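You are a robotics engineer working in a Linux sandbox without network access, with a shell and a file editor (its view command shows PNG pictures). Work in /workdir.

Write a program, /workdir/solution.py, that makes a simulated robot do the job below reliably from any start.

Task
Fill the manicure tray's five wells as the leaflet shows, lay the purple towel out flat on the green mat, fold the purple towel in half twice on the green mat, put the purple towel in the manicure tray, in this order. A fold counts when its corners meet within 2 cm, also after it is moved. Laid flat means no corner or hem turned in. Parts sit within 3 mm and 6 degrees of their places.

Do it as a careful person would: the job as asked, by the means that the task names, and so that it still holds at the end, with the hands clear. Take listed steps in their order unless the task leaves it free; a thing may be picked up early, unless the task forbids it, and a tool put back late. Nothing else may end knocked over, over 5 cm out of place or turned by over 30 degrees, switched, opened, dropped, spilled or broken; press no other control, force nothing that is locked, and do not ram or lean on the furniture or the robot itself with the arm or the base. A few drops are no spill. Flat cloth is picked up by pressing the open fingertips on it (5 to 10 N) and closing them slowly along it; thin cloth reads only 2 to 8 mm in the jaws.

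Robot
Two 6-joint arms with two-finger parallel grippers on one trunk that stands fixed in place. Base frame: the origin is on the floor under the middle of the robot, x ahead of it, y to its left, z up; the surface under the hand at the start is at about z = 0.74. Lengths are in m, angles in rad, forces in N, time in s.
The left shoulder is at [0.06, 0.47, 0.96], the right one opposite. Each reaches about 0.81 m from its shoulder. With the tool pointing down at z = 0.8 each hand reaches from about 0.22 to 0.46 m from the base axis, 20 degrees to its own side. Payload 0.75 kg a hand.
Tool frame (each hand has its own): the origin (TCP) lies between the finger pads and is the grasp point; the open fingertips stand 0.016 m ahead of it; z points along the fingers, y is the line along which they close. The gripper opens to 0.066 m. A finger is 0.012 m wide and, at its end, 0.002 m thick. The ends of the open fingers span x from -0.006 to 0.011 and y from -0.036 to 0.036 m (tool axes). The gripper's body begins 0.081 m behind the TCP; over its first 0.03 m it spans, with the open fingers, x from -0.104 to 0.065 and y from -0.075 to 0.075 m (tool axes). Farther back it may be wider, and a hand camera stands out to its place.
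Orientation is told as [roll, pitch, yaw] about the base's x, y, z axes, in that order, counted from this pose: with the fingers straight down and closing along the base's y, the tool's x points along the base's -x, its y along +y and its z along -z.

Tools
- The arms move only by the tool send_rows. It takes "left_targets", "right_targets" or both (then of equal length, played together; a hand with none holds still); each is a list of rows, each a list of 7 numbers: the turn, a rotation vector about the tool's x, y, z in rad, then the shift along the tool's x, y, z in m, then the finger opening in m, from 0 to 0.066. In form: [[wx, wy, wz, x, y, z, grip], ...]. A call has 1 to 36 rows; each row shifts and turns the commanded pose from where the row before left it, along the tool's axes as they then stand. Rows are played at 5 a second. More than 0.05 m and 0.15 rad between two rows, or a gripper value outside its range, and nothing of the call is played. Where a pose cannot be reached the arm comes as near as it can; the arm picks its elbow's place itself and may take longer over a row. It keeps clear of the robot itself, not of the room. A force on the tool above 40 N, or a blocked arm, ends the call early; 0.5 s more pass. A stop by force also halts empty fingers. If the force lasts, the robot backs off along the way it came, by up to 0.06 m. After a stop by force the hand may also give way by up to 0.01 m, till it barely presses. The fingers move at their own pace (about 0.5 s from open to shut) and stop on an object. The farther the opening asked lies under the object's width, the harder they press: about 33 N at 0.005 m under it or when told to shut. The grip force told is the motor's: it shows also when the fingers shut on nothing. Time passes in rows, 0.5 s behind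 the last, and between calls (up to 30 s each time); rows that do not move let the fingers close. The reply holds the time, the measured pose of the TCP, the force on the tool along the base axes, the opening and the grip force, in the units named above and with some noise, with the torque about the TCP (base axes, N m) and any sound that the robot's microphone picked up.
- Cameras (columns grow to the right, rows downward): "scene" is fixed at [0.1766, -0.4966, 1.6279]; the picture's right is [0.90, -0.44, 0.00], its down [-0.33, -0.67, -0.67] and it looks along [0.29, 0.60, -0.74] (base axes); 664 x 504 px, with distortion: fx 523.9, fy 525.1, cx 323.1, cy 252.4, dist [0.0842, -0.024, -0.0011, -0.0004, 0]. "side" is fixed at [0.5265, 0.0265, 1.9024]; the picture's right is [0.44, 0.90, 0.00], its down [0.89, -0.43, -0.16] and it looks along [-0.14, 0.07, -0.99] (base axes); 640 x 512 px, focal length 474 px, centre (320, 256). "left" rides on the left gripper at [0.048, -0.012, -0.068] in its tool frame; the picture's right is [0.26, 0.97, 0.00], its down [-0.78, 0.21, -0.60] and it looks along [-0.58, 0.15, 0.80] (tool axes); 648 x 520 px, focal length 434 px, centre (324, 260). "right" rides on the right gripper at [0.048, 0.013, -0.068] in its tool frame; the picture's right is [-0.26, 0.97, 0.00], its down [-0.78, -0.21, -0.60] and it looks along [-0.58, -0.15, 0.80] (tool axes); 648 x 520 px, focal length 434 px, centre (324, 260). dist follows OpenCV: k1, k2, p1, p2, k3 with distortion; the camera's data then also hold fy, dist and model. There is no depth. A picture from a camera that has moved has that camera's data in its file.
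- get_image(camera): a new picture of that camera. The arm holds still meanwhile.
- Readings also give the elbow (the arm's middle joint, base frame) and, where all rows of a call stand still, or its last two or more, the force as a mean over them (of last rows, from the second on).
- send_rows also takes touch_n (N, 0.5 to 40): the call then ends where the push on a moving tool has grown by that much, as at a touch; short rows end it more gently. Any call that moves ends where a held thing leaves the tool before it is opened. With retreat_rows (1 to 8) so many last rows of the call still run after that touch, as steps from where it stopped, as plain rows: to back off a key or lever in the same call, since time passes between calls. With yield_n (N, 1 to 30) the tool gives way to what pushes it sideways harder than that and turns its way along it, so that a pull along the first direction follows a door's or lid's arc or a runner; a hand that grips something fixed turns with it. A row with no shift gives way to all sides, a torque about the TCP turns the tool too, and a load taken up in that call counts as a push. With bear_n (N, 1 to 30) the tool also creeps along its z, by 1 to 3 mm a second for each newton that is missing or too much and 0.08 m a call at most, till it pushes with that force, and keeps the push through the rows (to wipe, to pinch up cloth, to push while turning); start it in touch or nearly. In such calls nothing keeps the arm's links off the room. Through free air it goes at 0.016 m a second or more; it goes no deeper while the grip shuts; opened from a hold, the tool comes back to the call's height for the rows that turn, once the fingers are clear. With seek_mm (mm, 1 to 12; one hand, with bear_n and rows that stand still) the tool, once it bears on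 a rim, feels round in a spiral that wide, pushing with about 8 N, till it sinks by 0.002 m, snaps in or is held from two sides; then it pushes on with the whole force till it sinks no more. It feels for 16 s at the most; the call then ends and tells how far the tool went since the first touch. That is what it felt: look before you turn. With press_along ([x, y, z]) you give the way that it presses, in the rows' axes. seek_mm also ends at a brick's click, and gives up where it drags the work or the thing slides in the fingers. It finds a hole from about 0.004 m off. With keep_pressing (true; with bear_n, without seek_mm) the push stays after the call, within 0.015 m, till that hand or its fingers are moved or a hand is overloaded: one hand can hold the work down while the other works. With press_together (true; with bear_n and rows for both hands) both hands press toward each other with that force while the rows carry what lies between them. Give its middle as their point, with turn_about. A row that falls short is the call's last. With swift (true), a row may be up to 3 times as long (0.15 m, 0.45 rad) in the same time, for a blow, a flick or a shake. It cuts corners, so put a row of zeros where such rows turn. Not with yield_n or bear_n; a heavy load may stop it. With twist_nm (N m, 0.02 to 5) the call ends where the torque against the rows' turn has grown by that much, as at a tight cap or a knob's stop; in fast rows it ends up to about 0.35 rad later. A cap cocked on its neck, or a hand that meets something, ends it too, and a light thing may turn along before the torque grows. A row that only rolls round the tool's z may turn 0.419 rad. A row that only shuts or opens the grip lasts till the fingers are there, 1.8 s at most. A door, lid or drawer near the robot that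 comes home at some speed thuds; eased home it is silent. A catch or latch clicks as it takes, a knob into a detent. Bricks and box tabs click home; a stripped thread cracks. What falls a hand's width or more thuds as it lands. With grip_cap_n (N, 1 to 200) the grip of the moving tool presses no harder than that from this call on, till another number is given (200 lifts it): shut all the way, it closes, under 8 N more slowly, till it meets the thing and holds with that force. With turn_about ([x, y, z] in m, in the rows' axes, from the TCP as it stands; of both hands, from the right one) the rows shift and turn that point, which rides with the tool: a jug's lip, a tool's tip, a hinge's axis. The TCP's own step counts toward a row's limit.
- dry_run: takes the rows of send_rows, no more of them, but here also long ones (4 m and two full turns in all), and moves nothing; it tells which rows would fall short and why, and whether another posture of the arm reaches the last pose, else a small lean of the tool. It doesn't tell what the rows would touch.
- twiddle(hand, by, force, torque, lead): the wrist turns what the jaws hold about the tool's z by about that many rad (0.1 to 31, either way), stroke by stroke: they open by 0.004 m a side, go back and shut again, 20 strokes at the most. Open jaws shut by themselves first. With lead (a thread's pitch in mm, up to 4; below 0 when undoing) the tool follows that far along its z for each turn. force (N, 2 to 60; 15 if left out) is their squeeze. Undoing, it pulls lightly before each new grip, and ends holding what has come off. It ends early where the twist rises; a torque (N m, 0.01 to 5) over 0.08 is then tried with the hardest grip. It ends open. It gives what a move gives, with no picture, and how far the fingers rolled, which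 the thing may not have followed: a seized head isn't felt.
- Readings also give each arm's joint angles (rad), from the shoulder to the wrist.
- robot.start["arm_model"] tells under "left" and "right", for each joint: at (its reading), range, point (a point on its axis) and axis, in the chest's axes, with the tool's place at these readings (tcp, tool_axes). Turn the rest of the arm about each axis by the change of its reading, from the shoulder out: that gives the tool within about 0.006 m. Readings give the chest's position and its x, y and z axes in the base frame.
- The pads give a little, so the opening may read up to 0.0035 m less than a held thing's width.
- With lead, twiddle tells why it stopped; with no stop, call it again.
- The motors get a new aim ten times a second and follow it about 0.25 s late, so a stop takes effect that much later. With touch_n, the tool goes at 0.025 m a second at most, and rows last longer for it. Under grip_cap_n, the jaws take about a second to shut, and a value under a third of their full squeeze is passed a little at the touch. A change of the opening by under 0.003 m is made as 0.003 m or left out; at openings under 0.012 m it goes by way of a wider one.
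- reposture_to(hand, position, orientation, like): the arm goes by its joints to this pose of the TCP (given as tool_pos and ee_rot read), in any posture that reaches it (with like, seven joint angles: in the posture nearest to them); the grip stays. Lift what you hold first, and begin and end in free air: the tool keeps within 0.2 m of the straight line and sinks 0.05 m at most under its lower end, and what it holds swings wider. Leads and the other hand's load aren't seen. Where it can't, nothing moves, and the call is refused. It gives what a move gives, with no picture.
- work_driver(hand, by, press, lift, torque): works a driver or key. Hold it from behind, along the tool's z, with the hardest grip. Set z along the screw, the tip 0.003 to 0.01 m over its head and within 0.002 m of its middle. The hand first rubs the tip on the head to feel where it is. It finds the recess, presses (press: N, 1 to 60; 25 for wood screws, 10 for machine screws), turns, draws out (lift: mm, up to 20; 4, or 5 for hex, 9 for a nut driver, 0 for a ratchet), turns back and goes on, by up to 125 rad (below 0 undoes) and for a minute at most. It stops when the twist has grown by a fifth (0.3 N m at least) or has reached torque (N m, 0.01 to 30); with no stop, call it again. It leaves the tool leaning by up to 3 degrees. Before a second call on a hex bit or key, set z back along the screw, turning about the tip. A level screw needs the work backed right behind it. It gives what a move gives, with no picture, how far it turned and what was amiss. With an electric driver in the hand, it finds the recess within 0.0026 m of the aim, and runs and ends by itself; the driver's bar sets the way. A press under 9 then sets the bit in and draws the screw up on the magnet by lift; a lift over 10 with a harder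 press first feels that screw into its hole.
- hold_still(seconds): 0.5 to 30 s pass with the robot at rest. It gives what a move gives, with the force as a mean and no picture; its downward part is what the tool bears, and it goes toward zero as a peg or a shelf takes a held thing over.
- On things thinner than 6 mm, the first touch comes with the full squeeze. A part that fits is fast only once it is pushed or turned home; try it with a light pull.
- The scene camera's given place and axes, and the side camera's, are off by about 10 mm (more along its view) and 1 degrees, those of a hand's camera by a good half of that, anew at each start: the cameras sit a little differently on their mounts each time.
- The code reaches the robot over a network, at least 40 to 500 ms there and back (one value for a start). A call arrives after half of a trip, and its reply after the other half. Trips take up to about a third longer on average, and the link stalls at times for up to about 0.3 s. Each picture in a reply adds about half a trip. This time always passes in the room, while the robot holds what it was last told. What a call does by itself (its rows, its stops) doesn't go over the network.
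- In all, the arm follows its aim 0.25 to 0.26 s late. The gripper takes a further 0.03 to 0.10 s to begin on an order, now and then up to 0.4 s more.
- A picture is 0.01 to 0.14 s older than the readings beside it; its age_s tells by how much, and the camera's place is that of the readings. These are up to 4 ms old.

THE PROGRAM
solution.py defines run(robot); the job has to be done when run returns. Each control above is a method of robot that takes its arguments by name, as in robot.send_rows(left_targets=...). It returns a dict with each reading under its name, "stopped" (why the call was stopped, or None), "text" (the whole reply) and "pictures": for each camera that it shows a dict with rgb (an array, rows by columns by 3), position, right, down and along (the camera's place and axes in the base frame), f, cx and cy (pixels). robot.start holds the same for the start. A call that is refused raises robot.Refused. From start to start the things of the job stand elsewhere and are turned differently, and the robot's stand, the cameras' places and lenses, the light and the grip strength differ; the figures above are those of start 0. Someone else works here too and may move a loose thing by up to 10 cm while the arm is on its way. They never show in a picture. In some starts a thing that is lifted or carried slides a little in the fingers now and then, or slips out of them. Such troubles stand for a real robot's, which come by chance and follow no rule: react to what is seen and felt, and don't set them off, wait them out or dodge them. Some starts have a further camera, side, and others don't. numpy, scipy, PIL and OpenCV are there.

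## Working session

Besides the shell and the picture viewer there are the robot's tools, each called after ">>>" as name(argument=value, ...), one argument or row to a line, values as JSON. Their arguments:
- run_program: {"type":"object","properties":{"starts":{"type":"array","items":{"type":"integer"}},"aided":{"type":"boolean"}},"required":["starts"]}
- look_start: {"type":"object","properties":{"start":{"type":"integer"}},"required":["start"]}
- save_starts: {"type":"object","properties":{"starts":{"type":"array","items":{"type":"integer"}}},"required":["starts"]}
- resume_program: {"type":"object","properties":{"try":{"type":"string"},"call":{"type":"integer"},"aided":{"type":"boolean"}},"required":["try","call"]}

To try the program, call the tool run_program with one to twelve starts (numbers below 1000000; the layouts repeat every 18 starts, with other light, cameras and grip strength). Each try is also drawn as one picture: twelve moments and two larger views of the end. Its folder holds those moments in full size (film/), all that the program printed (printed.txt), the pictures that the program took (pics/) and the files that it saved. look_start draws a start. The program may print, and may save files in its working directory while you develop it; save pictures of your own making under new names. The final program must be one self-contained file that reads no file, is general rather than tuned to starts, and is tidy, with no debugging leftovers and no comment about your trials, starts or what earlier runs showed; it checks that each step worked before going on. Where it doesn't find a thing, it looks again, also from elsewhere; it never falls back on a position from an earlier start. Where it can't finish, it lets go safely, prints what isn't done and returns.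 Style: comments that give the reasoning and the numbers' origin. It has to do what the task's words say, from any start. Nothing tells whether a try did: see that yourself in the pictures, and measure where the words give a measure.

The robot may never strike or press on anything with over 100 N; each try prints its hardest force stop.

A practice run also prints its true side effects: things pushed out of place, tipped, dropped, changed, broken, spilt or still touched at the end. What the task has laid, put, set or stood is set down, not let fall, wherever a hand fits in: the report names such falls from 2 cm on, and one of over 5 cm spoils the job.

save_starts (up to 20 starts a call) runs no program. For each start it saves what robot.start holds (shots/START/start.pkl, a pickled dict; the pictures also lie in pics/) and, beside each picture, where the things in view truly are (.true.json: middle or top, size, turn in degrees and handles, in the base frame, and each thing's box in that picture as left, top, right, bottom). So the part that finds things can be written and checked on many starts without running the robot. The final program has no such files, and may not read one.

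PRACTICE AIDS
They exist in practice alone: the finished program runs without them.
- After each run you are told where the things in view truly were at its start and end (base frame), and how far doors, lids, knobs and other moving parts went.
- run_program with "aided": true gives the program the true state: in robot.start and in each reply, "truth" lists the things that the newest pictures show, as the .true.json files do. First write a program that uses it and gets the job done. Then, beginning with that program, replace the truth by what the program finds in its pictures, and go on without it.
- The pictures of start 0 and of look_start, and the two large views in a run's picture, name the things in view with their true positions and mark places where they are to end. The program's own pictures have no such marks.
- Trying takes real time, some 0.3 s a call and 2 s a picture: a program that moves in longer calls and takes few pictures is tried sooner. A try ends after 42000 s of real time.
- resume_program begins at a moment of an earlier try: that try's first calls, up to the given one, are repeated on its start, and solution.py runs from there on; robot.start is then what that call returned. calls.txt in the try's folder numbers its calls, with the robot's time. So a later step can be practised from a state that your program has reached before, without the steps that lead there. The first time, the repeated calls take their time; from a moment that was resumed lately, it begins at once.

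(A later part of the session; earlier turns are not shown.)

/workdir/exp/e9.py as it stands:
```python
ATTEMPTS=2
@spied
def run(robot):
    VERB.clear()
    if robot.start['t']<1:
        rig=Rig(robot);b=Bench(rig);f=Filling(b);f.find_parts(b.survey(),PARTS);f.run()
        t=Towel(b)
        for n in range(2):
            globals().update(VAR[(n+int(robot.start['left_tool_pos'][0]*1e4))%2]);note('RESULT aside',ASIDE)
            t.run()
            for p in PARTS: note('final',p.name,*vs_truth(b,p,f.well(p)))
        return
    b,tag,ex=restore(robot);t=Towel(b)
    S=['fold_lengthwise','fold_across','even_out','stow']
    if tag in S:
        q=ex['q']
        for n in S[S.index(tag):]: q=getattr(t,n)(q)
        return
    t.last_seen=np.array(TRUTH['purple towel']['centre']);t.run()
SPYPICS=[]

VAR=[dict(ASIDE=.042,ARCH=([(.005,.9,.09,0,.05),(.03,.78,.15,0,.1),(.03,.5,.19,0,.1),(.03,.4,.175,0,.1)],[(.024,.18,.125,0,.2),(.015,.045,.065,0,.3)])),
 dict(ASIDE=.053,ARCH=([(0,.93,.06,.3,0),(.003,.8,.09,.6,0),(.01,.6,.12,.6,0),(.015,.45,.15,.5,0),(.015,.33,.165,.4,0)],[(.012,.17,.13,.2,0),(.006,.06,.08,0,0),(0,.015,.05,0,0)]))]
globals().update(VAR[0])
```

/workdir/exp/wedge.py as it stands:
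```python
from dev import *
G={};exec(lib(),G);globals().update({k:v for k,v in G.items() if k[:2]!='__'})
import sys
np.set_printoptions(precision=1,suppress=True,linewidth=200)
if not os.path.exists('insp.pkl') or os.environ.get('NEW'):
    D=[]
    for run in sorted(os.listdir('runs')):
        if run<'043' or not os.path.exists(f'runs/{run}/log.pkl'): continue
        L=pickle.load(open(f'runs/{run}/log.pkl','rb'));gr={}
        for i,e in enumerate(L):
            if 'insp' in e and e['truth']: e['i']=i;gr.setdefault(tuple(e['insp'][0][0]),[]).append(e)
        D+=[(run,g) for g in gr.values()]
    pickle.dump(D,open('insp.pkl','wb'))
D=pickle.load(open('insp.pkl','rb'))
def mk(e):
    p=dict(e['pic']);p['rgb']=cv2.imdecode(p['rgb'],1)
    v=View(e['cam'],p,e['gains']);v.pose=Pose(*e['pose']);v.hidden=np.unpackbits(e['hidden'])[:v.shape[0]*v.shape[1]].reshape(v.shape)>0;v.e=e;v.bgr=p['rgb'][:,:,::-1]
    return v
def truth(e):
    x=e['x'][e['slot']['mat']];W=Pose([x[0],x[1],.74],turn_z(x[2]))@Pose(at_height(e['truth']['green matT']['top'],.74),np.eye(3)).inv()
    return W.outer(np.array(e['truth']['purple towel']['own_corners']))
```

```bash
cd /workdir && cat src/g_filling.py
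```

```text
# ======================================================================================
# Step 1: filling the wells
# ======================================================================================

# The grasps that are weighed: from which side of the part the hand comes, and how far it leans
# from the part's axis. The strong leans reach far wells and stand a fallen part up again; those
# beyond 1 rad only serve to move one as it lies.
BEARINGS = np.arange(24) * np.pi / 12
LEANS = np.array([0.0, 0.2, 0.4, 0.55, 0.7, 0.82, -0.2, -0.4, -0.55, -0.7, -0.82, -0.97, -1.25, -1.57, 1.57, 1.9, 2.2])
PAD = np.array([FINGER_MIDDLE, 0.0, 0.008])   # the point of the tool that goes on the part's axis
APPROACH = 0.065                              # the last stretch to a grasp runs along the fingers
SET_DOWN = 0.004                              # a command this much too deep presses with 2 to 3 N
PART_GRIP = 22                                # N; firm, and yet kind to thin plastic and foam
# Where to aim, try after try, in mm outward from the arm and to its left. A part that misses its
# well is pushed outward by the yielding arm, so the first try is a little on the near side.
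AIMS = np.array([(-0.5, 0), (-2, 0), (1, 0), (-0.7, 1.5), (-0.7, -1.5), (-3.3, 0), (-0.5, 0)]) / 1000
SURE = 0.5                                    # credit above which a fit is believed; empty ground gets under 0.4


def grasp_on(part, bearing, lean):
    """A tool pose in the part's frame."""
    R = tool_axes(bearing, lean, bearing)
    return Pose(UP * (part.grip_z - PAD[2]) - R @ PAD, R)


def fit_held(views, part, tool, holds, looseness):
    """Fit a part in the jaws. It is taken to sit as in the first of the holds, unless another pose fits clearly better."""
    def fit(held, swung, slide, swing):
        x, y, z = tool.R.T
        pivot = tool.R @ (held.p - PAD)
        guess = (tool @ held).nudged(np.r_[swung * y, np.cross(swung * y, pivot)])
        # It slides and swings in the plane of the jaws, and little otherwise.
        modes = [np.r_[0, 0, 0, shift] for shift in (slide * x, 0.001 * y, slide * z)]
        modes += [swing * np.r_[axis, np.cross(axis, pivot)] for axis in (0.4 * x, y, 0.4 * z)]
        if not part.square:   # a turn about its own axis does not show
            modes = [mode - np.r_[guess.R[:, 2] * (mode[:3] @ guess.R[:, 2]), 0, 0, 0] for mode in modes]
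        return fit_part(views, part, [guess], modes)

    pose, credit = fit(holds[0], 0.0, 0.0015 * looseness, 0.02 * looseness)
    others = [fit(holds[0], 0.0, 0.004, 0.08)]
    if max(credit, others[0][1]) < 0.75:   # a true fit mostly gets more
        others += [fit(held, swung, 0.003, 0.1) for held in holds for swung in (0, -0.2, 0.2, -0.4, 0.4)]
    merits = [other_credit - credit - 0.04 - 6 * norm(other.p - pose.p) for other, other_credit in others]
    return others[np.argmax(merits)] if max(merits) > 0 else (pose, credit)


class Filling:
    """Brings the five parts into their wells, by way of the mat where one grasp will not do."""

    def __init__(self, bench):
        self.bench, self.rig = bench, bench.rig
        self.label_known = set()

    def well(self, part):
        return self.bench.tray @ part.well

    def run(self):
        waiting = list(PARTS)
        while waiting:
            part = self.next_of(waiting)
            self.seat(part)
            waiting.remove(part)

    def next_of(self, waiting):
        """The next part in the leaflet's order, unless it would bar the hand's way to another one's well."""
        places, ease = self.bench.places, {}
        for part in waiting:
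            self.bench.places = {**places, part: self.well(part)}
            ease[part] = min([max(self.ratings(side, other, self.well(other)).max() for side in SHOULDER)
                              for other in waiting if other is not part], default=np.inf)
            self.bench.places = places
            if ease[part] > 0.5:
                break
        return max(ease, key=ease.get)

    def seat(self, part):
        """Move a part, in as many goes as it takes, until it is seen in its well."""
        for _ in range(16):
            try:
                if self.bench.loads:   # still in the hand after a setback: set it down for a new grip
                    self.put(next(iter(self.bench.loads)), part, direct=False)
                if self.seated(part, self.locate(part)):
                    return
                self.put(self.pick(part), part)
            except Setback as setback:
                print(f"{part.name}: {setback}")
                self.recover()
        raise Failure(f"the {part.name} could not be put in its well")

    def seated(self, part, pose):
        # A part that is down in its well is held within 1 mm by it; one on the brim stands 14 mm
        # higher or leans. The bounds lie in between, with room for the error of the fit.
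        off = self.well(part).inv() @ pose
        askew = part in self.label_known and abs(heading(off.R[:, 0])) > 0.08   # 6 degrees less the error of reading
        return norm(off.p[:2]) < 0.004 and off.p[2] < 0.006 and off.R[2, 2] > np.cos(0.1) and not askew

    def recover(self):
        for side in SHOULDER:
            if side in self.bench.loads and not self.holds(side):
                part, held = self.bench.loads.pop(side)
                self.bench.places[part] = Pose(self.bench.ground((self.rig.tool(side) @ held).p), np.eye(3))
                self.label_known.discard(part)
            if side in self.bench.loads:
                self.bench.loads[side] = (self.bench.loads[side][0], self.possible_holds(side)[0])
            rise = 0.025 if side in self.bench.loads else max(0.0, TRAVEL_Z - self.rig.aim[side].p[2])
            self.rig.move(side, self.rig.aim[side].shifted(UP * rise), 0.02)
            self.rig.refresh_command(side)
            if side not in self.bench.loads:
                self.rig.set_jaws({side: [OPEN]})

    def holds(self, side):
        return self.rig.width(side) > 0.006

    def possible_holds(self, side):
        """The held part's poses in the tool's frame, slid down ever farther, that agree with the jaws' opening."""
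        part, held = self.bench.loads[side]
        tips = np.arange(min(held.inner(PAD)[2], part.height) + PAD[2] - TIP, part.height, 0.006)
        misfit = np.abs(part.width_at(tips) - self.rig.width(side))
        return [held.ahead(tips[0] - tip) for tip in tips[misfit < misfit.min() + 0.005]]

    # ---- finding ----

    def find_parts(self, views, parts):
        self.bench.find_heap(views)
        spots = self.bench.ground(Grid(*WORK_AREA, 0.005).xy.reshape(-1, 2))
        local = self.bench.mat.inner(spots)
        spots = spots[(local[:, 0] > TABLE_FRONT - 0.02) & (local[:, 1] < WALL_Y) & (local[:, 1] > OTHER_KIT[1][1])]
        for part in parts:
            well = self.well(part)
            pose, credit = fit_part(best_views(views, well.outer(part.middle), 4), part, [well], loose_modes(0.001))
            if credit < 0.7:
                pose, credit = max((pose, credit), search_part(views, part, spots), key=lambda fit: fit[1])
            self.bench.places.pop(part, None)
            self.label_known.discard(part)
            if credit > 0.35:
                self.bench.places[part] = pose

    def nearer_arm(self, point):
        return min(SHOULDER, key=lambda side: norm(point - SHOULDER[side]))

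    def close_view(self, point, offsets, distance=0.2):
        """A picture of a point from near by, turned from the arm's own direction by one of the offsets."""
        side = self.nearer_arm(point)
        for farther in (0.0, 0.04, 0.09, 0.16):
            for offset in offsets:
                tool = self.bench.viewpoint(side, point, heading(outward(side, point)) + offset, distance + farther,
                                            lean=0.35 * np.cos(offset))
                if tool:
                    self.make_way(side, tool)
                    self.bench.travel({side: tool}, self.bench.low_height(side, tool), rest=1)
                    return [self.rig.look(side)]
        return []

    def make_way(self, side, tool):
        other = OTHER[side]
        if self.bench.apart(side, tool) < 0.15 or MIRROR[other] * self.rig.aim[other].p[1] > -0.2:
            self.bench.travel({other: self.bench.hub(other)})

    def locate(self, part):
        """The part's pose from close up. If it is not where it was, the whole bench is searched."""
        for search in range(3):
            if search or part not in self.bench.places:
                self.find_parts(self.bench.sweep(), PARTS if search < 2 else [part])
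            guess = self.bench.places.get(part)
            if guess is None:
                continue
            middle = guess.outer(UP * part.height / 2)
            views = self.close_view(middle, (0.8, 0.4, 0.0)) + self.close_view(middle, (-0.8, -0.4, 1.4))
            if not self.bench.register(views) and not search:
                continue
            pose, credit = fit_resting(views, part, guess, 0.003)
            cocked = [pose.nudged(np.r_[0.3 * axis, 0, 0.004 * left_of(axis), 0.006]) for axis in circle(6)]
            tilted, tilted_credit = fit_part(views, part, [pose] + cocked * int(credit < 0.75), loose_modes(0.003, 0.1, 0.15))
            if tilted_credit > credit + 0.15 and tilted.R[2, 2] < np.cos(0.08):
                pose, credit = tilted, tilted_credit
            if credit > SURE:
                if part.label and upright(pose):
                    pose = self.turn_to_label(views, part, pose)
                self.bench.places[part] = pose
                return pose
        raise Setback("it is nowhere to be seen")

    def turn_to_label(self, views, part, pose):
        """The pose with its x axis on the label; looks from more sides until an edge of that shows."""
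        middle = pose.outer(UP * part.height / 2)
        angle, doubt = read_label(views, part, pose)
        for offsets in ((2.3, 2.0, 1.7), (-2.3, -2.0, -1.7)):
            if doubt < 0.06:
                break
            views = views + self.close_view(middle, offsets)
            angle, doubt = read_label(views, part, pose)
        if doubt < 0.06 or part not in self.label_known:
            pose = Pose(pose.p, pose.R @ turn_z(angle))
        if doubt < 0.06:
            self.label_known.add(part)
        return pose

    # ---- planning ----

    def rate(self, side, part, pose, grasp):
        """How good a grasp is with the part at a pose; minus infinity if it cannot be had."""
        tool = pose @ grasp
        before = tool.ahead(-APPROACH)
        if abs(tool.R[2, 1]) > 0.2 or tool.R[2, 2] > -0.5:   # jaws must close level, and come from above
            return -np.inf
        if not all(reachable(side, stop, 0.02) for stop in (tool, before, tool.shifted(UP * 0.08))):
            return -np.inf
        if not self.bench.allows(side, tool):
            return -np.inf
        stops = (tool, tool.ahead(-0.02), tool.shifted(UP * 0.025), before)
        body = self.bench.gap(np.vstack([arm_points(side, stop) for stop in stops[::3]]), [part])
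        jaws = self.bench.gap(np.vstack([stop.outer(jaw_points(part.grip_width + 0.01)) for stop in stops]),
                              [part, "tray"], ground=False)
        squeeze = max(0.004 - body, 0.001 - jaws, 0.0)   # the shapes are drawn a few millimetres too large
        if squeeze > 0.005:
            return -np.inf
        q = joints_for(side, tool)
        lean = np.arccos(-tool.R[2, 2].clip(-1, 1))
        return (min(body / 0.02, 1) + 1.5 * min(jaws / 0.012, 1) - 0.6 * lean ** 2 - 0.03 * q[5] ** 2 - 0.1 * q[3] ** 2
                + 0.3 * reachable(side, tool, 0.045) - 3 * max(0.4 - q[4], 0.0) - 400 * squeeze)

    def ratings(self, side, part, pose):
        """`rate` for all bearings (rows) and leans (columns)."""
        table = np.full((len(BEARINGS), len(LEANS)), -np.inf)
        if norm(pose.p - SHOULDER[side]) < 0.8:
            for i in range(0, len(BEARINGS), len(BEARINGS) // 4 if part.square else 1):
                table[i] = [self.rate(side, part, pose, grasp_on(part, BEARINGS[i], lean)) for lean in LEANS]
        return table

    def stages(self, part):
        """Free spots on the mat, where both arms reach, for setting a part down in between."""
        mat = self.bench.mat
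        spots = [at_height(xy, MAT_Z) for xy in Grid((0.34, -0.04), (0.52, 0.21), 0.04).xy.reshape(-1, 2)]
        spots = [spot for spot in spots if np.all(np.abs(mat.inner(spot))[:2] < LANDMARKS["mat"][:2] / 2 - 0.035)]
        spots.sort(key=lambda spot: norm(spot[:2] - [0.38, 0.1])
                   - 4 * min(0.07, self.bench.gap(spot + 0.03 * at_height(circle(8), 1), [part], ground=False)))
        return [Pose(spot, np.eye(3)) for spot in spots[:1] + spots[2:8:5]]

    def plan(self, part, now, direct=True):
        """Given each arm's ratings of the grasps as things are: (side, index of the grasp, where to put it)."""
        def best_move(tables, pose, there, spins):
            """The best (worth, side, index, goal) with the part turned at `pose` by one of the spins."""
            moves = [(-np.inf,)]
            for side in tables:
                for spin in spins:
                    total = tables[side] + np.roll(there[side], -spin, axis=0)
                    moves.append((total.max(), side, np.unravel_index(total.argmax(), total.shape),
                                  Pose(pose.p, pose.R @ turn_z(BEARINGS[spin]))))
            return max(moves, key=lambda move: move[0])

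        count = len(BEARINGS)
        well = self.well(part)
        at_well = {side: self.ratings(side, part, well) for side in SHOULDER}
        easiest = max(table.max() for table in at_well.values())
        if easiest == -np.inf:
            raise Failure(f"no hand gets to the well of the {part.name}")
        alike = range(0, count, count if part.label else count // 4 if part.square else 1)
        best = best_move(now, well, at_well, alike if direct else ())
        for stage in self.stages(part):
            if best[0] > max(table.max() for table in now.values()) + easiest - 1.0:
                break
            at_stage = {side: self.ratings(side, part, stage) for side in SHOULDER}
            for spin in range(count):
                first = best_move(now, stage, at_stage, [spin])
                onward = best_move({side: np.roll(at_stage[side], -spin, axis=0) for side in SHOULDER},
                                   well, at_well, alike)[0]
                # A stage adds two ratings of 2.8 at best, and the handling counts against it. One
                # from which the well is not to be had yet is still better than none.
                best = max(best, (first[0] + max(onward, -10) - 6.3, *first[1:]), key=lambda move: move[0])
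        if best[0] < -50:   # it lies so that it cannot be stood up, and has to be laid another way round first
            for stage in self.stages(part)[:2]:
                at_stage = {side: self.ratings(side, part, stage) for side in SHOULDER}
                for posture in lying_postures(part)[::2]:
                    there = {side: self.ratings(side, part, stage @ posture) for side in SHOULDER}
                    first = best_move(now, stage @ posture, there, range(count))
                    onward = best_move(there, stage, at_stage, range(count))[0]
                    best = max(best, (first[0] + onward, *first[1:]), key=lambda move: move[0])
        if best[0] == -np.inf:
            raise Setback("no way to take hold of it was found")
        return best[1:]

    def opening_at(self, part, tool):
        """The widest opening that leaves the fingers clear of the neighbours."""
        for opening in np.linspace(OPEN, part.grip_width + 0.008, 7):
            jaws = np.vstack([tool.ahead(-back).outer(jaw_points(opening)) for back in (0, 0.015, 0.03)])
            if self.bench.gap(jaws, [part, "tray"], ground=False) > min(0.008, (opening - part.grip_width) / 2):
                break
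        return opening

    # ---- handling ----

    def pick(self, part):
        bench, rig = self.bench, self.rig
        pose = bench.places[part]
        side, (i, j), _ = self.plan(part, {side: self.ratings(side, part, pose) for side in SHOULDER})
        tool = pose @ grasp_on(part, BEARINGS[i], LEANS[j])
        start = tool.ahead(-APPROACH - max(0.0, part.height - part.grip_z - 0.01)).shifted(UP * 0.015)
        self.make_way(side, tool)
        bench.travel({side: start}, bench.low_height(side, start))
        # Someone may have moved the part meanwhile, so look before and after going down round it.
        rig.creep({side: start.blend(tool, 0.3)}, [1.0])
        self.expect(side, part, pose)
        rig.set_jaws({side: [self.opening_at(part, tool)]})
        rig.creep({side: tool}, [0.45, 0.8, 1.0])
        self.expect(side, part, pose)
        rig.set_jaws({side: [0.0]}, grip_cap_n=PART_GRIP)
        # The jaws centre the part between them and square it up.
        held = rig.tool(side).inv() @ bench.places.pop(part)
        bench.loads[side] = (part, held.shifted([0, -held.outer(UP * part.grip_z)[1], 0]))
        if not self.holds(side):
            raise Setback("the jaws closed on nothing")
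        rig.trim[side][5] = max(rig.trim[side][5], 0.0) + 0.008   # friction now works the other way
        rig.move(side, tool.shifted(UP * 0.03), 0.015)
        return side

    def expect(self, side, part, pose):
        seen, support = fit_outline([self.rig.look(side)], part, pose, loose_modes(0.002, 0.03))
        if support < 0.45 or norm(seen.p - pose.p) > 0.006:
            raise Setback("it is no longer where it was")

    def watch_post(self, side, tool, point):
        """Where the other hand sees a held part from, as nearly across the holding hand's view as it can."""
        other = OTHER[side]
        bearing = heading(outward(other, point))
        for distance in np.arange(0.24, 0.8, 0.04):
            post = self.bench.viewpoint(other, point, bearing, distance, lean=0.4, other=tool)
            if post:
                return post
        return self.bench.hub(other, bearing)

    def measure_hold(self, side, looseness=1.0):
        """See with both hand cameras how the part sits in the jaws. Returns its pose."""
        if not self.holds(side):
            raise Setback("it slipped out of the fingers")
        part, holds = self.bench.loads[side][0], self.possible_holds(side)
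        views = [self.rig.look(camera) for camera in SHOULDER]
        if not self.bench.register(views) and norm(self.rig.aim[side].p - self.bench.tray.p) < 0.25:
            self.rig.move(side, self.rig.aim[side].shifted(UP * 0.03))
            self.find_parts(self.bench.sweep(), [other for other in PARTS if other is not part])
            raise Setback("the tray is no longer where it was")
        tool = self.rig.tool(side)
        pose, credit = fit_held(views, part, tool, holds, looseness)
        if credit > 0.4:
            self.bench.loads[side] = (part, tool.inv() @ pose)
        return tool @ self.bench.loads[side][1]

    def put(self, side, part, direct=True):
        """Carry the held part to its well, or to a stage on the way, and set it down there."""
        bench = self.bench
        held = bench.loads[side][1]
        likeness = np.array([[np.trace(grasp_on(part, bearing, lean).R @ held.R) for lean in LEANS]
                             for bearing in BEARINGS])
        goal = self.plan(part, {side: 1000 * (likeness - likeness.max())}, direct)[2]
        in_tray = bench.tray.inv() @ goal
        in_well = norm(in_tray.p - part.well.p) < 1e-3
        start = self.holding_at(side, goal, 0.09)
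        self.make_way(side, start)
        bench.travel({side: start}, bench.low_height(side, start), step=0.025)
        bench.travel({OTHER[side]: self.watch_post(side, self.holding_at(side, goal, 0.035), goal.p + UP * 0.05)})
        if in_well:
            pose = self.insert(side, in_tray)
        else:
            self.rig.creep({side: self.holding_at(side, goal, 0.03)}, [0.6, 1.0])
            self.measure_hold(side)
            self.rig.creep({side: self.holding_at(side, goal, 0.012)}, [1.0])
            self.rig.move(side, self.holding_at(side, goal, -SET_DOWN), 0.004, rest=1)
            pose = self.rig.tool(side) @ bench.loads[side][1]
        self.release(side, Pose(at_height(pose.p, goal.p[2]), turn_z(heading(pose.R[:, 0])) if upright(goal) else pose.R))

    def holding_at(self, side, goal, height):
        """The tool pose that has the held part this high above a goal."""
        return goal.shifted(UP * height) @ self.bench.loads[side][1].inv()

    def insert(self, side, in_tray):
        """Lower the held part into its well; where it hangs on the brim, rise and aim a little aside."""
        rig = self.rig

        def above(height):
            goal = self.bench.tray @ in_tray
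            aside = turn_z(heading(outward(side, goal.p))) @ at_height(aim, 0.0)
            tool = self.holding_at(side, goal.shifted(aside), 0.0)
            if not attainable(side, rig.cal.reading_for(side, tool)) or self.bench.gap(arm_points(side, tool)) < -0.004:
                raise Setback("it has shifted in the fingers")
            return tool.shifted(UP * height)

        for aim in AIMS:
            rig.move(side, above(0.085), 0.015)
            # Stages are long and the last trim is gentle, since a joint that turns back lags anew.
            rig.creep({side: above(0.05)}, [0.55, 1.0])
            self.measure_hold(side)
            rig.move(side, above(0.032), 0.015)
            rig.retrim(side, 0.6)
            self.measure_hold(side, 0.4)
            rig.move(side, above(0.006), 0.004, rest=1)
            if rig.miss(side)[5] < -0.003:   # a few small circles and twists work it off the chamfer
                ring = [above(0.005).nudged(0.003 * np.array([0, 0, 20 * x * y, x, y, 0])) for x, y in circle(12)]
                rig.follow({side: ring + [above(0.005)]}, 0.002, rest=1)
            rig.move(side, above(-SET_DOWN), 0.004, rest=1)
            if rig.miss(side)[5] > -SET_DOWN - 0.007:
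                pose = self.measure_hold(side)
                if norm(self.bench.tray.inner(pose.p) - in_tray.p) < 0.008 and upright(pose):
                    return pose
        raise Setback("it did not go down into its well")

    def release(self, side, pose):
        part, _ = self.bench.loads.pop(side)
        self.bench.places[part] = pose
        tool = self.rig.aim[side]
        self.rig.set_jaws({side: [part.grip_width + 0.004, self.opening_at(part, tool)]})
        self.rig.trim[side][5] += 0.008
        self.rig.move(side, tool.ahead(-APPROACH - max(0.0, part.height - part.grip_z - 0.01)), 0.012)
        self.rig.move(side, self.rig.aim[side].shifted(UP * 0.03), grips={side: OPEN})
```

```bash
cd /workdir && cat exp/e14.py exp/w3.py exp/w4.py exp/mock.py; ls runs | tail -22; cat runs/059*/notes.txt | cut -c1-200
```

```text
@spied
def run(robot):
    VERB.clear()
    b,tag,ex=restore(robot);t=Towel(b);h=t.hands;rig=b.rig;k='left'
    def say(tag): note(tag,'w%.1f f%.0f'%(rig.width(k)*1000,rig.reply[k+'_finger_force']),'F',rig.reply[k+'_contact_force'],'M',rig.reply[k+'_torque'],'miss',rig.miss(k)*1000)
    def go(edge,inw,single,stages):
        plan=h.pinch_plan(k,np.array(edge),unit(inw),2,.01);R=turn(.004/plan.opening*at_height(left_of(plan.across),0.))@plan.wide.R;o=plan.opening;pin=edge+unit(inw)*.035
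        T=[h.astride(at_height(pin-plan.across*w*o,MAT_Z+rise),plan.across,R,w*o,roll) for w,rise,roll in stages]
        b.travel({k:T[0].shifted(UP*.09),'right':b.hub('right')},TABLE_Z+.16,grips={k:o});rig.creep({k:T[0].shifted(UP*.03)},[.5,1.]);z=h.press_down({k:T[0]},.03)[k];say('down')
        try:
            for s in np.linspace(0,1,7)[1:] if single else [1.]:
                rig.follow({k:[T[0].blend(T[1],s).shifted(UP*z)]},.0021,grips={k:o*(1-s/2)},grip_cap_n=200);say('%.2f'%s)
        except Setback: say('stopped')
        rig.follow({k:[rig.aim[k].shifted(UP*.05)]},.01)
    NEW=((1,0,.122),(.5,0,.22));OLD=((1,0,.089),(.5,.0012,.111))
    for e in ([.40,.33],[.36,.25]):
        go(e,[.1,-1],0,NEW)
    go([.40,.33],[.1,-1],1,NEW)
    go([.40,.33],[.1,-1],0,OLD)
    go([.40,.33],[.1,-1],1,OLD)
    go([.463,.114],[-.1,-1],0,NEW)
SPYPICS=[]
import pickle,os,numpy as np
from scipy.spatial.distance import cdist
R=pickle.load(open('w2.pkl','rb'));TH=float(os.environ.get('TH',.2))
L=[]
for n,run,z,c,C,out in R:
    if z<.756: continue
    O=np.array([o[0] for o in out if o[1]>TH]).reshape(-1,3);sp=lambda X:cdist(X[:,:2],X[:,:2]).max()*1000 if len(X) else 0
    L.append((sp(C),'%d%s t%d(%d) m%d n%d'%(n,'T' if c[1]>.3 else '',sp(C),sp(C[1:]),sp(O),len(O))))
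L=[l for _,l in sorted(L)]
for i in range(0,len(L),6): print(' | '.join(L[i:i+6]))
import pickle,os,numpy as np
from scipy.spatial.distance import cdist
np.set_printoptions(precision=2,suppress=True,linewidth=200)
R=pickle.load(open('w2.pkl','rb'));T=[[],[],[],[]];F=[];E=[];FL=[]
for n,run,z,c,C,out in R:
    if z<.756 or n in(9,14,24,29,39) or cdist(C[:,:2],C[:,:2]).max()>.045: continue
    O=np.array([o[0] for o in out]);s=np.array([o[1] for o in out])
    # common offset
    best=max(((O[i]-C[j]) for i in range(3) for j in range(4) if np.linalg.norm(O[i]-C[j])<.011),key=lambda d:(s*np.exp(-(cdist(O-d,C).min(1)/.004)**2)).sum(),default=np.zeros(3))
    d=cdist(O-best,C)
    for j in range(4):
        k=np.flatnonzero(d[:,j]<.0055);T[j].append(s[k[0]] if len(k) else 0)
        if len(k) and d[k[0],j]>0 and s[k[0]]>.25: E.append((O[k[0]]-best-C[j])*1000)
    far=cdist((O-best)[:,:2],C[:,:2]).min(1)>.006;F.append(s[far].max() if far.any() else 0);FL.append(n)
for j in range(4): print('layer',j,np.percentile(T[j],[5,15,25,50,75]))
print('false',np.percentile(F,[50,75,90,95,100]),[FL[i] for i in np.argsort(F)[-5:]],'err',np.mean(E,0),np.std(E,0))
print('weak top',[FL[i] for i in np.argsort(np.minimum(T[3],T[2]))[:6]])
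for TH in (.25,.35,.45):
    e=[]
    for n,run,z,c,C,out in R:
        O=np.array([o[0] for o in out if o[1]>TH]).reshape(-1,3);sp=lambda X:cdist(X[:,:2],X[:,:2]).max()*1000 if len(X) else 0
        if n in FL: e.append(sp(O)-sp(C))
    print(TH,np.percentile(e,[0,5,15,50,85,95,100]).round(1))
from dev import *
import time,sys,traceback
exec(lib());ATTEMPTS=1
np.set_printoptions(precision=3,suppress=True,linewidth=200)
class Fake:
    class Refused(Exception): pass
    def __init__(s,st):
        s.start=st;s.r={k:v for k,v in st.items() if k!='pictures'};s.p={k:read_pose(st,k) for k in SHOULDER};s.t=0;s.worst={};s.tag=''
    def send_rows(s,**kw):
        n=0;T={k:kw[k+'_targets'] for k in SHOULDER if k+'_targets' in kw};n=len(next(iter(T.values())))
        tag='/'.join(f.name for f in traceback.extract_stack()[1:-3])[-45:]
        for i in range(n):
            for k in T:
                r=np.array(T[k][i]);assert norm(r[:3])<=.15 and norm(r[3:6])<=.05 and 0<=r[6]<=.066,r
                q0=joints_for(k,s.p[k]);s.p[k]=s.p[k]@Pose(r[3:6],turn(r[:3]));s.r[k+'_width']=max(r[6],.003)
                q=joints_for(k,s.p[k])
                for nm,val,lim in(('room',B.room(k,s.p[k],r[6],['tray'],True),.004),('jump',-abs(q-q0).max(),-.7),('reach',reachable(k,s.p[k],-.004,RESERVE+.01)*1.,.5),('apart',B.apart(k,s.p[k],s.p[OTHER[k]]),.04)):
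                    if val<lim: s.worst[nm,k,tag]=min(s.worst.get((nm,k,tag),9),round(float(val),3))
                s.r[k+'_joint angles']=np.insert(q,2,0);s.r[k+'_tool_pos']=s.p[k].p;s.r[k+'_ee_rot']=Rotation.from_matrix(s.p[k].R@DOWN_POSE).as_euler('xyz')
        s.t+=n/5+.6;s.r['stopped']=None;return dict(s.r)
    def get_image(s,camera): return s.start
def shape(P):
    f=Footprint.__new__(Footprint);f.views=[];f.z=MAT_Z;f.grid=Grid(*WORK_AREA,.002);m=np.zeros(f.grid.shape,np.uint8)
    cv2.fillPoly(m,[f.grid.cells(np.array(P)).round().astype(np.int32)],1);f.mask=m>0;f.area=m.sum()*4e-6;f.middle=f.grid.xy[f.mask].mean(0);f.outline=f.grid.points(outlines(f.mask,1.)[0][0]);return f
def box(x0,x1,y0,y1): return shape([[x0,y0],[x1,y0],[x1,y1],[x0,y1]])
Bench.register=lambda s,v:True
_cp=Hands.close_posts
def cp(s,k,p,w):
    r=_cp(s,k,p,w);R=[(t@s.rig.cal.mount[k]).p-p for t in r]
    if os.environ.get('V')=='2' and p[1]>.35:print(p,w,[[(s.bench.viewpoint(k,p,heading(w)+o,d,0) is not None)*1 for d in (.17,.2,.24,.3)] for o in np.arange(-1.6,1.7,.4)],s.bench.gap(p[None],['tray'],False))
    if os.environ.get('V'):print('   posts',k,*['az%d el%d d%d;'%(np.degrees(wrap(heading(-x)-heading(w))),np.degrees(np.arcsin(unit(x)[2])),norm(x)*1000) for x in R])
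    return r
Hands.close_posts=cp
if 'ARCH' in globals():
    exec('VAR='+open('exp/e9.py').read().split('VAR=')[1]);globals().update(VAR[int(os.environ.get('A',0))])
for st_i in map(int,os.environ['S'].split()):
    st,seen=load(st_i);rb=Fake(st);rig=Rig(rb);B=Bench(rig);t0=time.time()
    mx,my=seen['green matT']['top'][:2];tr=seen['manicure tray']
    rig.cal.put('mat',np.array([mx,my,0]));rig.cal.put('tray',np.r_[tr['centre'][:2],np.radians(tr['yaw'])])
    B.places={p:B.tray@p.well for p in PARTS}
    T=Towel(B);T.last_seen=np.array(seen['purple towel']['centre']);far=min(mx+.146,.685);y=my-.01;e=my-.185;x1=max(mx-.025,.46);sg=(-1)**st_i
    W=np.array([[.06,.24],[-.15,.05],[-.11,.01],[-.17,-.07],[.06,-.22]])*[1,sg]+[mx,.04]
    Footprint.hem_share=lambda s,a,b:float(min(norm(a-W[3]),norm(b-W[3]))<.02 or s.area>.1)
    c=B.tray.outer([[x,yy,0] for x,yy in((-.105,-.1),(.043,-.1),(.043,.1),(-.105,.1))])[:,:2]
    Q=[shape(np.array(seen['purple towel']['corners'])[:,:2]),shape(W),box(far-.26,far,y-.198,y+.198),box(far-.293,far,y-.198,y+.198),box(x1-.137,x1+.01,my-.19,my+.213),box(x1-.137,x1+.01,e,e+.2),box(x1-.127,x1+.02,e+.06,e+.26),shape(c)]
    x=mx-.11
    Q2=[shape([[x,.03*g],[x-.08,-.07*g],[x,-.25*g],[x+.08,-.07*g]]) for g in(1,-1)]+[box(x1-.137,x1+.01,e,e+.2)]*3
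    def see(spots,d=.4,z=0): T.hands.glance(np.array(spots),[],d);return Q.pop(0)
    def see_end(p,r,z=0): T.hands.glance(round_about(p,r),[],.28);return Q2.pop(0)
    T.see=see;T.see_end=see_end;L=[.36,.47];h0=T.hang
    def hang(k):
        try:h0(k)
        except Setback as ex: assert 'hang' in str(ex),ex
        return L.pop(0)
    T.hang=hang
    try: T.stow(T.even_out(T.fold_across(T.fold_lengthwise(T.lay_flat()))))
    except Exception: print(traceback.format_exc()[-700:])
    print('start',st_i,mx,my,'t %.0f cpu %.0f'%(rb.t,time.time()-t0))
    for k,v in rb.worst.items(): print('   ',*k,v)
044_start27
045_start31
046_start27
047_start31
048_start27
049_start27
050_start27
051_start27
052_start27
053_start27
054_start20
054_start22
054_start23
054_start26
054_start30
054_start31
054_start35
055_start31
056_start31
057_start27
058_start27
059_start22
[0 0s v0] restored open_out 555.1 555.6 0.0020000000000000018
[11 569s v2] down w45.2 f0 F [-4.5, 2.7, 19.4] M [0.55, 0.56, -0.08] miss [ 0.3  2.7  0.6 -0.3  0.1 -4.5]
[12 571s v2] !! send_rows stopped in row 6 (left hand): the force on the tool passed its limit at 47 N (the readings are from after the stop); the commanded pose is now the measured one {'stopped in r
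[12 571s v2] stopped w22.5 f0 F [-0.3, 1.0, 6.0] M [0.08, 0.26, 0.09] miss [0. 0. 0. 0. 0. 0.]
[24 585s v2] down w45.8 f2 F [-3.5, 2.6, 23.5] M [0.84, 0.55, -0.07] miss [ 2.6 -2.3  2.  -0.4  1.2 -5.1]
[25 586s v2] !! send_rows stopped in row 5 (left hand): the force on the tool passed its limit at 50 N (the readings are from after the stop); the commanded pose is now the measured one {'stopped in r
[25 586s v2] stopped w26.7 f1 F [0.4, 0.2, 5.5] M [0.14, 0.22, 0.13] miss [0. 0. 0. 0. 0. 0.]
[37 600s v2] down w45.1 f1 F [-2.0, 1.3, 18.8] M [0.55, 0.51, -0.13] miss [ 0.3 -1.4  0.5  0.5  1.1 -4.4]
[38 601s v2] 0.17 w41.9 f2 F [-4.7, 5.3, 25.4] M [0.77, 0.69, -0.1] miss [ -1.3  -3.6 -10.9   0.4  -2.6  -4.4]
[39 603s v2] 0.33 w38.7 f3 F [-5.3, 7.8, 26.6] M [0.78, 0.68, -0.17] miss [ -6.   -5.  -16.4   0.5  -5.7  -4.6]
[40 604s v2] 0.50 w35.1 f4 F [-8.5, 9.6, 31.2] M [0.86, 0.76, -0.15] miss [-11.2 -10.8 -21.9   0.8  -9.2  -4.6]
[41 605s v2] 0.67 w31.9 f6 F [-11.6, 12.9, 34.2] M [0.93, 0.85, -0.1] miss [-10.4 -15.2 -30.1   0.8 -12.6  -4.4]
[42 606s v2] !! send_rows stopped in row 1 (left hand): the force on the tool passed its limit at 46 N (the readings are from after the stop); the commanded pose is now the measured one {'stopped in r
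[42 606s v2] stopped w27.0 f0 F [-0.5, 1.2, 6.8] M [0.22, 0.04, 0.05] miss [0. 0. 0. 0. 0. 0.]
[54 620s v2] down w46.1 f2 F [-4.9, 2.5, 23.0] M [0.68, 0.6, -0.06] miss [-3.4 -1.2 -3.1 -0.1 -0.3 -4.2]
[55 622s v2] 1.00 w24.6 f8 F [-16.1, 16.4, 31.9] M [0.85, 0.44, -0.08] miss [-20.3 -19.7 -40.9   1.1 -21.7  -2.7]
[65 633s v2] down w45.2 f1 F [-2.8, 1.3, 15.6] M [0.48, 0.48, -0.05] miss [ 0.4  0.9 -4.9 -1.1 -0.1 -4.4]
[66 634s v2] 0.17 w41.9 f2 F [-4.4, 4.0, 20.2] M [0.59, 0.36, 0.04] miss [ -5.3   1.6 -16.9  -0.7  -3.9  -4.1]
[67 635s v2] 0.33 w38.7 f3 F [-5.2, 4.6, 18.9] M [0.53, 0.2, 0.0] miss [ -6.7  -1.8 -16.9  -0.6  -7.   -4. ]
[68 636s v2] 0.50 w34.8 f4 F [-5.5, 7.2, 21.0] M [0.68, 0.45, -0.07] miss [-10.   -4.5 -16.8  -0.3 -11.   -3.7]
[69 637s v2] 0.67 w31.3 f5 F [-10.6, 11.3, 21.6] M [0.62, 0.28, -0.05] miss [-13.4  -7.9 -19.9   0.1 -14.3  -3.4]
[70 639s v2] 0.83 w28.3 f7 F [-11.2, 13.1, 25.6] M [0.7, 0.44, -0.11] miss [-17.  -10.3 -25.9   0.  -17.6  -3. ]
[71 640s v2] 1.00 w24.4 f7 F [-14.8, 15.3, 26.9] M [0.71, 0.26, -0.1] miss [-20.4 -14.7 -33.9   0.5 -20.9  -2.9]
[79 652s v2] down w43.7 f2 F [-1.0, 2.1, 16.8] M [0.58, 0.36, -0.01] miss [ 2.2  7.2 -0.1  0.   0.3 -8.9]
[80 654s v2] 1.00 w21.5 f4 F [-2.5, 5.7, 18.0] M [0.16, 0.23, 0.0] miss [  4.1   7.3 -10.3  -5.3  -2.4  -9.4]
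[81 656s v2] end real 642 cpu 2 MB 128
```

```bash
cd /workdir && cat exp/wedge.py exp/w2.py | P="F=(2,7,12,17),BLUR=7,BACK=1,B=(6,10),A=30,MIX=.4" python3 - && TH=.23 python3 - < exp/w3.py; grep -h "RESULT" runs/043*/notes.txt runs/054*/notes.txt | cut -d']' -f2 | cut -c8-150
```

```text
44T t11(11) m8 n2 | 14T t13(13) m0 n0 | 13 t13(13) m13 n4 | 73 t15(15) m15 n2 | 4T t15(14) m17 n3 | 66 t16(16) m15 n3
23 t16(16) m15 n3 | 43 t16(16) m16 n4 | 18 t17(13) m13 n4 | 42 t17(17) m18 n5 | 17 t17(17) m17 n5 | 7 t17(17) m17 n2
9T t17(15) m0 n0 | 92 t18(17) m16 n2 | 61 t18(18) m21 n4 | 12 t18(18) m18 n4 | 8 t18(16) m16 n3 | 102 t19(19) m23 n4
24T t19(14) m10 n3 | 32 t19(19) m20 n3 | 19T t19(9) m10 n4 | 3 t19(19) m18 n3 | 52 t20(20) m20 n3 | 62 t20(20) m19 n5
22 t20(20) m19 n3 | 63T t21(21) m20 n3 | 37 t22(22) m22 n4 | 74 t24(18) m25 n4 | 2 t24(24) m25 n5 | 75T t24(15) m16 n3
79 t25(25) m26 n3 | 78 t26(26) m26 n5 | 67 t27(17) m17 n3 | 68T t27(20) m19 n3 | 49 t28(27) m29 n5 | 51 t29(29) m31 n5
87 t29(29) m31 n4 | 80T t30(28) m28 n4 | 97 t31(31) m32 n4 | 53 t32(32) m33 n4 | 88 t32(32) m32 n4 | 98 t32(32) m32 n3
107 t33(33) m34 n6 | 89T t33(30) m34 n6 | 27 t36(36) m35 n4 | 56 t36(36) m84 n6 | 99T t37(36) m35 n3 | 83 t41(41) m41 n5
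108 t42(42) m42 n6 | 47 t44(44) m46 n3 | 29T t47(47) m0 n0 | 109T t48(47) m46 n3 | 57 t50(50) m47 n5 | 28 t50(50) m50 n4
58T t57(39) m0 n1 | 104T t135(133) m5 n2 | 34T t142(20) m21 n5 | 103 t143(143) m15 n3 | 93 t156(156) m12 n2 | 33 t176(17) m16 n3
50 t177(17) m19 n3 | 38 t178(171) m14 n3 | 39T t190(21) m0 n0 | 48 t223(223) m0 n0 | 94T t266(256) m0 n1 | 84 t274(274) m2 n2
 aside 0.028
 fold1 A 8,-1 B 14,1 | 7,-1,6 -1,0,17 -1,393,6 13,394,6 | 141,5 143,387 -2,396 turn -1
 fold2 A 9,-2 B 17,11 B-A 10,5 SPREAD 25 | 7,-1,6 -2,1,15 4,-1,27 21,11,29 | 142,-1 147,194 -5,200 turn -1
 even A 10,1 B 9,15 B-A 8,1 SPREAD 19 | 6,3,6 -4,2,13 5,-4,21 14,11,28 | 146,2 146,190 0,188 turn -4
 stow A 15,5 B 3,13 B-A 0,3 SPREAD 16 | 2,-4,9 -13,-9,12 -7,-10,19 -3,3,32 | turn 1
 aside 0.042
 aside 0.042
 fold1 A 4,1 B 5,3 | 4,2,6 0,0,16 -5,393,11 -1,397,6 | 137,10 141,395 -4,394 turn -1
 fold2 A 4,1 B 2,17 B-A 4,-1 SPREAD 17 | 2,11,6 -2,10,16 3,1,21 5,18,27 | 146,9 147,201 -1,202 turn 0
 even A 16,6 B -2,16 B-A -3,-5 SPREAD 19 | 16,7,7 0,1,25 6,-9,33 4,7,38 | 150,-6 148,189 1,192 turn -1
 stow A 1,11 B -5,14 B-A 1,-5 SPREAD 17 | -3,-4,9 -3,-15,17 1,-22,28 -5,-7,30 | turn -87
 aside 0.028
 fold1 A 4,0 B 7,2 | 4,0,6 0,0,11 -8,394,12 -1,396,7 | 134,10 140,390 -7,396 turn -0
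 fold2 A 4,0 B 2,13 B-A -2,12 SPREAD 18 | 3,-2,6 -1,-2,11 -2,3,22 1,16,25 | 139,-5 143,188 -4,196 turn 2
 even A 2,3 B -4,12 B-A -2,6 SPREAD 13 | 3,2,6 0,-1,11 1,0,20 -2,12,25 | 149,-4 149,193 0,196 turn 1
 stow A 2,5 B -1,9 B-A 1,6 SPREAD 13 | -8,-5,9 -10,-10,13 -8,-6,20 -9,3,29 | turn -89
 aside 0.028
 fold1 A 6,2 B 10,5 | 4,0,6 -2,-2,13 3,392,9 13,397,6 | 132,3 129,387 4,394 turn 0
 fold2 A 5,2 B 2,17 B-A 6,3 SPREAD 17 | 2,4,6 -3,2,13 5,-3,20 7,14,30 | 137,2 144,195 -7,197 turn -1
 even A 0,5 B -2,10 B-A 10,-5 SPREAD 17 | -1,13,6 -1,8,11 10,0,16 8,11,28 | 156,3 152,195 4,201 turn 9
 stow A -3,11 B 0,7 B-A 9,-7 SPREAD 19 | -10,7,9 -7,-3,10 0,-9,20 1,-2,31 | turn -5
 aside 0.042
 aside 0.042
 fold1 A 5,3 B 10,3 | 5,3,6 0,0,13 -7,395,10 3,398,6 | 123,6 129,392 -6,396 turn 0
 fold2 A 5,1 B 7,20 B-A 8,-5 SPREAD 21 | 3,15,6 -2,15,12 5,0,17 12,20,30 | 149,7 150,202 -1,207 turn 4
 even A 2,6 B 1,14 B-A 13,-2 SPREAD 16 | 2,12,6 0,6,10 13,0,15 14,14,30 | 155,3 151,199 4,201 turn 9
 stow A 7,9 B -4,11 B-A 5,-9 SPREAD 19 | 6,4,9 -1,-5,12 9,-15,14 5,-4,32 | turn -91
 aside 0.028
 fold1 A 6,-5 B 2,-5 | 7,-1,6 1,4,10 3,399,11 5,394,6 | 143,2 139,395 3,400 turn 0
 fold2 A 7,-5 B 2,28 B-A 28,6 SPREAD 37 | 7,0,6 0,5,9 31,-5,26 32,23,30 | 146,5 151,202 -5,195 turn -2
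 even A 1,4 B -11,28 B-A 44,-1 SPREAD 51 | 0,-1,6 -2,-5,10 48,-17,18 37,10,28 | 177,24 162,190 16,192 turn 4
 stow A 1,2 B -16,28 B-A 38,5 SPREAD 47 | -9,-17,9 -10,-19,15 36,-27,33 20,1,41 | turn -91
 aside 0.042
 fold1 A 12,0 B 5,0 | 11,-1,6 -1,-1,12 2,394,17 7,394,6 | 148,7 145,393 3,396 turn 1
 fold2 A 11,-2 B 4,19 B-A 6,2 SPREAD 19 | 9,10,6 -2,11,11 8,3,15 12,21,24 | 153,5 152,199 1,204 turn 3
 even A 159,77 B -2,10 B-A -66,-43 SPREAD 177 | 157,91,6 -2,13,6 12,3,6 10,14,23 | 141,29 131,221 10,208 turn 3
 stow A 123,70 B -4,15 B-A -51,-44 SPREAD 142 | 129,61,9 5,-9,9 18,-25,26 14,-10,33 | turn -83
 aside 0.028
 fold1 A 11,-1 B 8,2 | 11,0,6 0,0,8 -5,395,14 3,398,6 | 137,4 142,398 -5,398 turn -1
 fold2 A 11,0 B 9,17 B-A 6,7 SPREAD 23 | 9,-1,6 -2,-1,9 5,-2,28 15,15,29 | 146,-2 148,194 -2,198 turn 1
 even A 138,113 B -5,12 B-A -58,-56 SPREAD 178 | 130,121,6 -7,8,6 6,2,12 1,14,21 | 85,202 160,221 -75,159 turn -11
 stow A 178,69 B -3,13 B-A -81,-48 SPREAD 191 | 152,74,9 -26,5,25 -16,-15,27 -20,-2,43 | turn -83
 aside 0.028
 fold1 A 8,-1 B 9,-2 | 8,-1,6 0,0,13 -4,396,10 5,394,6 | 131,4 133,390 -2,396 turn 1
 fold2 A 8,0 B 2,17 B-A 1,2 SPREAD 17 | 7,8,6 -1,8,13 3,2,23 5,19,29 | 131,11 142,203 -11,202 turn 0
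 even A 14,0 B 2,16 B-A -5,4 SPREAD 16 | 15,1,6 1,2,11 3,-3,25 4,13,35 | 146,0 146,192 0,190 turn 9
 stow A 5,3 B 1,11 B-A 1,1 SPREAD 11 | -5,-1,9 -10,-4,14 -7,-8,24 -6,4,31 | turn -8
 aside 0.042
 fold1 A 7,-2 B 4,0 | 7,-2,6 0,0,11 -5,395,11 -1,395,6 | 128,9 134,393 -6,394 turn 0
 fold2 A 7,-3 B 8,28 B-A 34,3 SPREAD 44 | 6,0,6 -1,3,11 33,-10,23 41,18,34 | 127,12 138,205 -11,193 turn -2
 even A 20,169 B 6,-8 B-A -38,133 SPREAD 224 | 136,175,6 116,7,6 85,228,6 91,220,19 | 106,-18 107,277 -1,218 turn -64
 aside 0.053
 fold1 A 4,-4 B 6,-1 | 3,1,6 -1,5,14 3,397,11 9,396,6 | 145,5 141,389 4,397 turn 2
 fold2 A 4,-3 B 1,34 B-A 20,-11 SPREAD 37 | -21,27,6 -25,30,14 -3,0,17 -2,34,30 | 119,13 132,206 -13,219 turn 5
 even A -14,-8 B -5,28 B-A 14,-32 SPREAD 51 | -28,40,12 -15,48,16 -5,-2,13 -10,26,35 | 132,14 138,190 -6,164 turn 25
 stow A 11,-5 B -11,15 B-A 35,-24 SPREAD 57 | -23,13,19 -33,18,26 13,-16,11 2,-1,32 | turn 3
 aside 0.042
 fold1 A 8,0 B 3,2 | 8,-1,6 0,-1,12 -1,392,11 2,394,6 | 144,7 145,388 -2,395 turn -1
 fold2 A 8,-1 B 0,17 B-A 6,-6 SPREAD 18 | 5,15,6 -3,16,11 7,1,23 7,18,28 | 143,8 146,205 -2,206 turn 0
 even A 5,3 B -3,16 B-A 13,-5 SPREAD 20 | 3,14,6 -1,10,11 15,-1,20 12,14,27 | 158,6 153,198 5,201 turn 9
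 stow A 3,5 B -4,14 B-A 14,-7 SPREAD 22 | -11,11,9 -14,7,16 4,-5,27 -1,9,32 | turn 3
 aside 0.053
 aside 0.042
 fold1 A 12,2 B 2,6 | 11,1,6 -1,-2,13 -7,391,11 -5,397,6 | 132,8 138,395 -6,394 turn -2
 fold2 A 11,1 B -3,16 B-A 3,-2 SPREAD 16 | 9,13,6 -2,12,13 8,2,19 4,18,29 | 142,10 144,203 -2,204 turn -2
 even A 18,15 B -10,14 B-A -2,-12 SPREAD 27 | 15,26,6 -2,12,6 10,0,13 -1,14,29 | 147,11 148,202 -1,194 turn -5
 stow A 20,10 B -15,14 B-A -8,-11 SPREAD 27 | 15,11,9 -6,1,9 4,-12,18 -11,2,29 | turn -3
 aside 0.053
 fold1 A 3,0 B 6,3 | 4,2,6 1,2,19 -7,395,12 -1,398,6 | 133,9 139,394 -6,396 turn 0
 aside 0.053
 fold1 A 1,-2 B 6,2 | 2,0,6 1,2,19 1,395,11 7,397,6 | 146,7 144,385 2,394 turn -0
 fold2 A 2,-1 B 0,15 B-A -3,0 SPREAD 15 | 5,8,6 3,10,15 1,2,25 2,17,27 | 148,4 148,193 0,202 turn 2
 even A -2,5 B -2,13 B-A 5,-15 SPREAD 25 | 2,24,11 4,18,16 8,0,21 7,13,29 | 153,-1 144,192 9,150 turn 11
 stow A -1,9 B -1,13 B-A 5,-13 SPREAD 25 | -9,21,10 -8,12,16 -4,-3,26 -4,10,31 | turn 2
 aside 0.042
 fold1 A 6,3 B 7,4 | 5,2,6 -1,-1,14 0,393,16 7,397,6 | 137,6 138,385 0,394 turn -1
 fold2 A 5,2 B 0,16 B-A 16,-11 SPREAD 26 | -1,22,6 -6,20,14 13,2,16 13,18,28 | 155,12 151,202 4,209 turn 5
 even A 9,1 B -8,8 B-A 14,-8 SPREAD 25 | 8,14,6 -1,13,13 21,1,8 14,9,28 | 141,20 145,203 -4,197 turn 11
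 stow A 0,5 B -5,7 B-A 23,-11 SPREAD 31 | -12,4,9 -13,-1,16 13,-13,12 8,-6,32 | turn 2
 aside 0.042
 fold1 A 5,-2 B 4,0 | 4,-2,6 -1,0,12 0,394,12 4,394,6 | 146,6 145,386 2,394 turn 0
 fold2 A 5,-3 B 2,23 B-A 34,-9 SPREAD 41 | 2,5,6 -3,8,12 32,-14,18 34,9,27 | 146,4 148,204 -2,197 turn -0
 even A 65,21 B -70,-74 B-A 132,141 SPREAD 275 | 72,23,6 7,2,9 207,190,6 137,116,7 | 231,93 253,185 -22,170 turn -12
 fold1 A 1,-3 B 5,0 | 4,-1,6 3,3,21 8,395,11 13,394,6 | 146,4 138,388 8,395 turn 1
 fold2 A 1,-3 B -10,28 B-A 7,2 SPREAD 30 | 0,15,6 -1,18,21 12,4,23 2,32,25 | 145,11 146,210 -1,215 turn -1
 even A -2,2 B -20,26 B-A 15,-2 SPREAD 33 | 0,9,9 1,7,23 25,-7,21 6,19,24 | 155,6 150,200 5,200 turn 1
 stow A -2,6 B -20,23 B-A 18,-2 SPREAD 34 | -11,-10,10 -10,-16,23 18,-27,29 -2,-4,29 | turn -87
 aside 0.053
 aside 0.053
 fold1 A 7,3 B 5,6 | 6,1,6 -1,-2,12 -5,392,15 0,397,6 | 128,7 134,393 -6,396 turn 0
 fold2 A 7,3 B 6,16 B-A -11,3 SPREAD 18 | 15,9,6 8,5,11 -2,2,14 3,18,29 | 141,7 144,200 -3,205 turn -0
 even A 118,81 B 0,12 B-A -66,-47 SPREAD 156 | 126,93,6 7,12,6 1,0,8 0,12,24 | 95,158 149,130 -54,183 turn -12
 stow A -16,64 B -3,14 B-A -257,-32 SPREAD 267 | 256,126,4 272,63,3 9,56,9 6,69,26 | turn -82
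 aside 0.042
 fold1 A 6,-7 B 7,-3 | 5,-3,6 0,4,9 1,398,15 8,395,8 | 141,5 140,395 1,400 turn 2
 fold2 A 6,-5 B -8,30 B-A 9,8 SPREAD 31 | 3,7,6 -3,12,9 13,2,23 5,32,25 | 141,7 145,206 -4,208 turn -0
 even A 5,3 B -17,27 B-A 17,-5 SPREAD 33 | 2,11,6 -3,8,11 25,-9,20 8,18,22 | 153,-8 147,197 6,171 turn 12
 stow A 1,4 B -22,20 B-A 22,-6 SPREAD 37 | -3,-2,9 -4,-6,14 30,-19,24 7,1,27 | turn -82
 aside 0.053
 fold1 A -1,4 B 14,4 | 0,2,6 1,-2,11 2,394,8 17,398,6 | 143,0 138,392 5,397 turn 1
 fold2 A 0,4 B 12,15 B-A -3,7 SPREAD 19 | 10,6,6 10,2,12 1,3,20 13,18,29 | 154,-3 152,192 2,202 turn 1
 even A 124,53 B 7,12 B-A -65,-26 SPREAD 143 | 131,57,6 7,4,6 0,-2,14 7,10,23 | 125,20 132,211 -7,195 turn 3
 stow A 45,3 B 0,7 B-A 3,-129 SPREAD 136 | 30,135,8 -15,132,9 10,1,9 11,8,22 | turn 2
 aside 0.042
 fold1 A 5,-3 B 4,-5 | 5,0,6 0,3,19 -1,399,11 3,394,6 | 134,5 134,395 0,402 turn -1
 fold2 A 6,-4 B -8,28 B-A 18,-7 SPREAD 33 | -2,12,6 -8,16,18 16,-6,25 9,21,27 | 149,11 150,197 -1,202 turn -1
 even A 3,1 B -15,18 B-A 28,-10 SPREAD 42 | 3,-4,6 0,-4,16 38,-24,24 22,-5,32 | 166,4 157,185 9,182 turn 2
 stow A 2,4 B -19,16 B-A 31,-17 SPREAD 48 | -13,2,9 -15,-2,13 27,-24,26 8,-8,30 | turn 2
```

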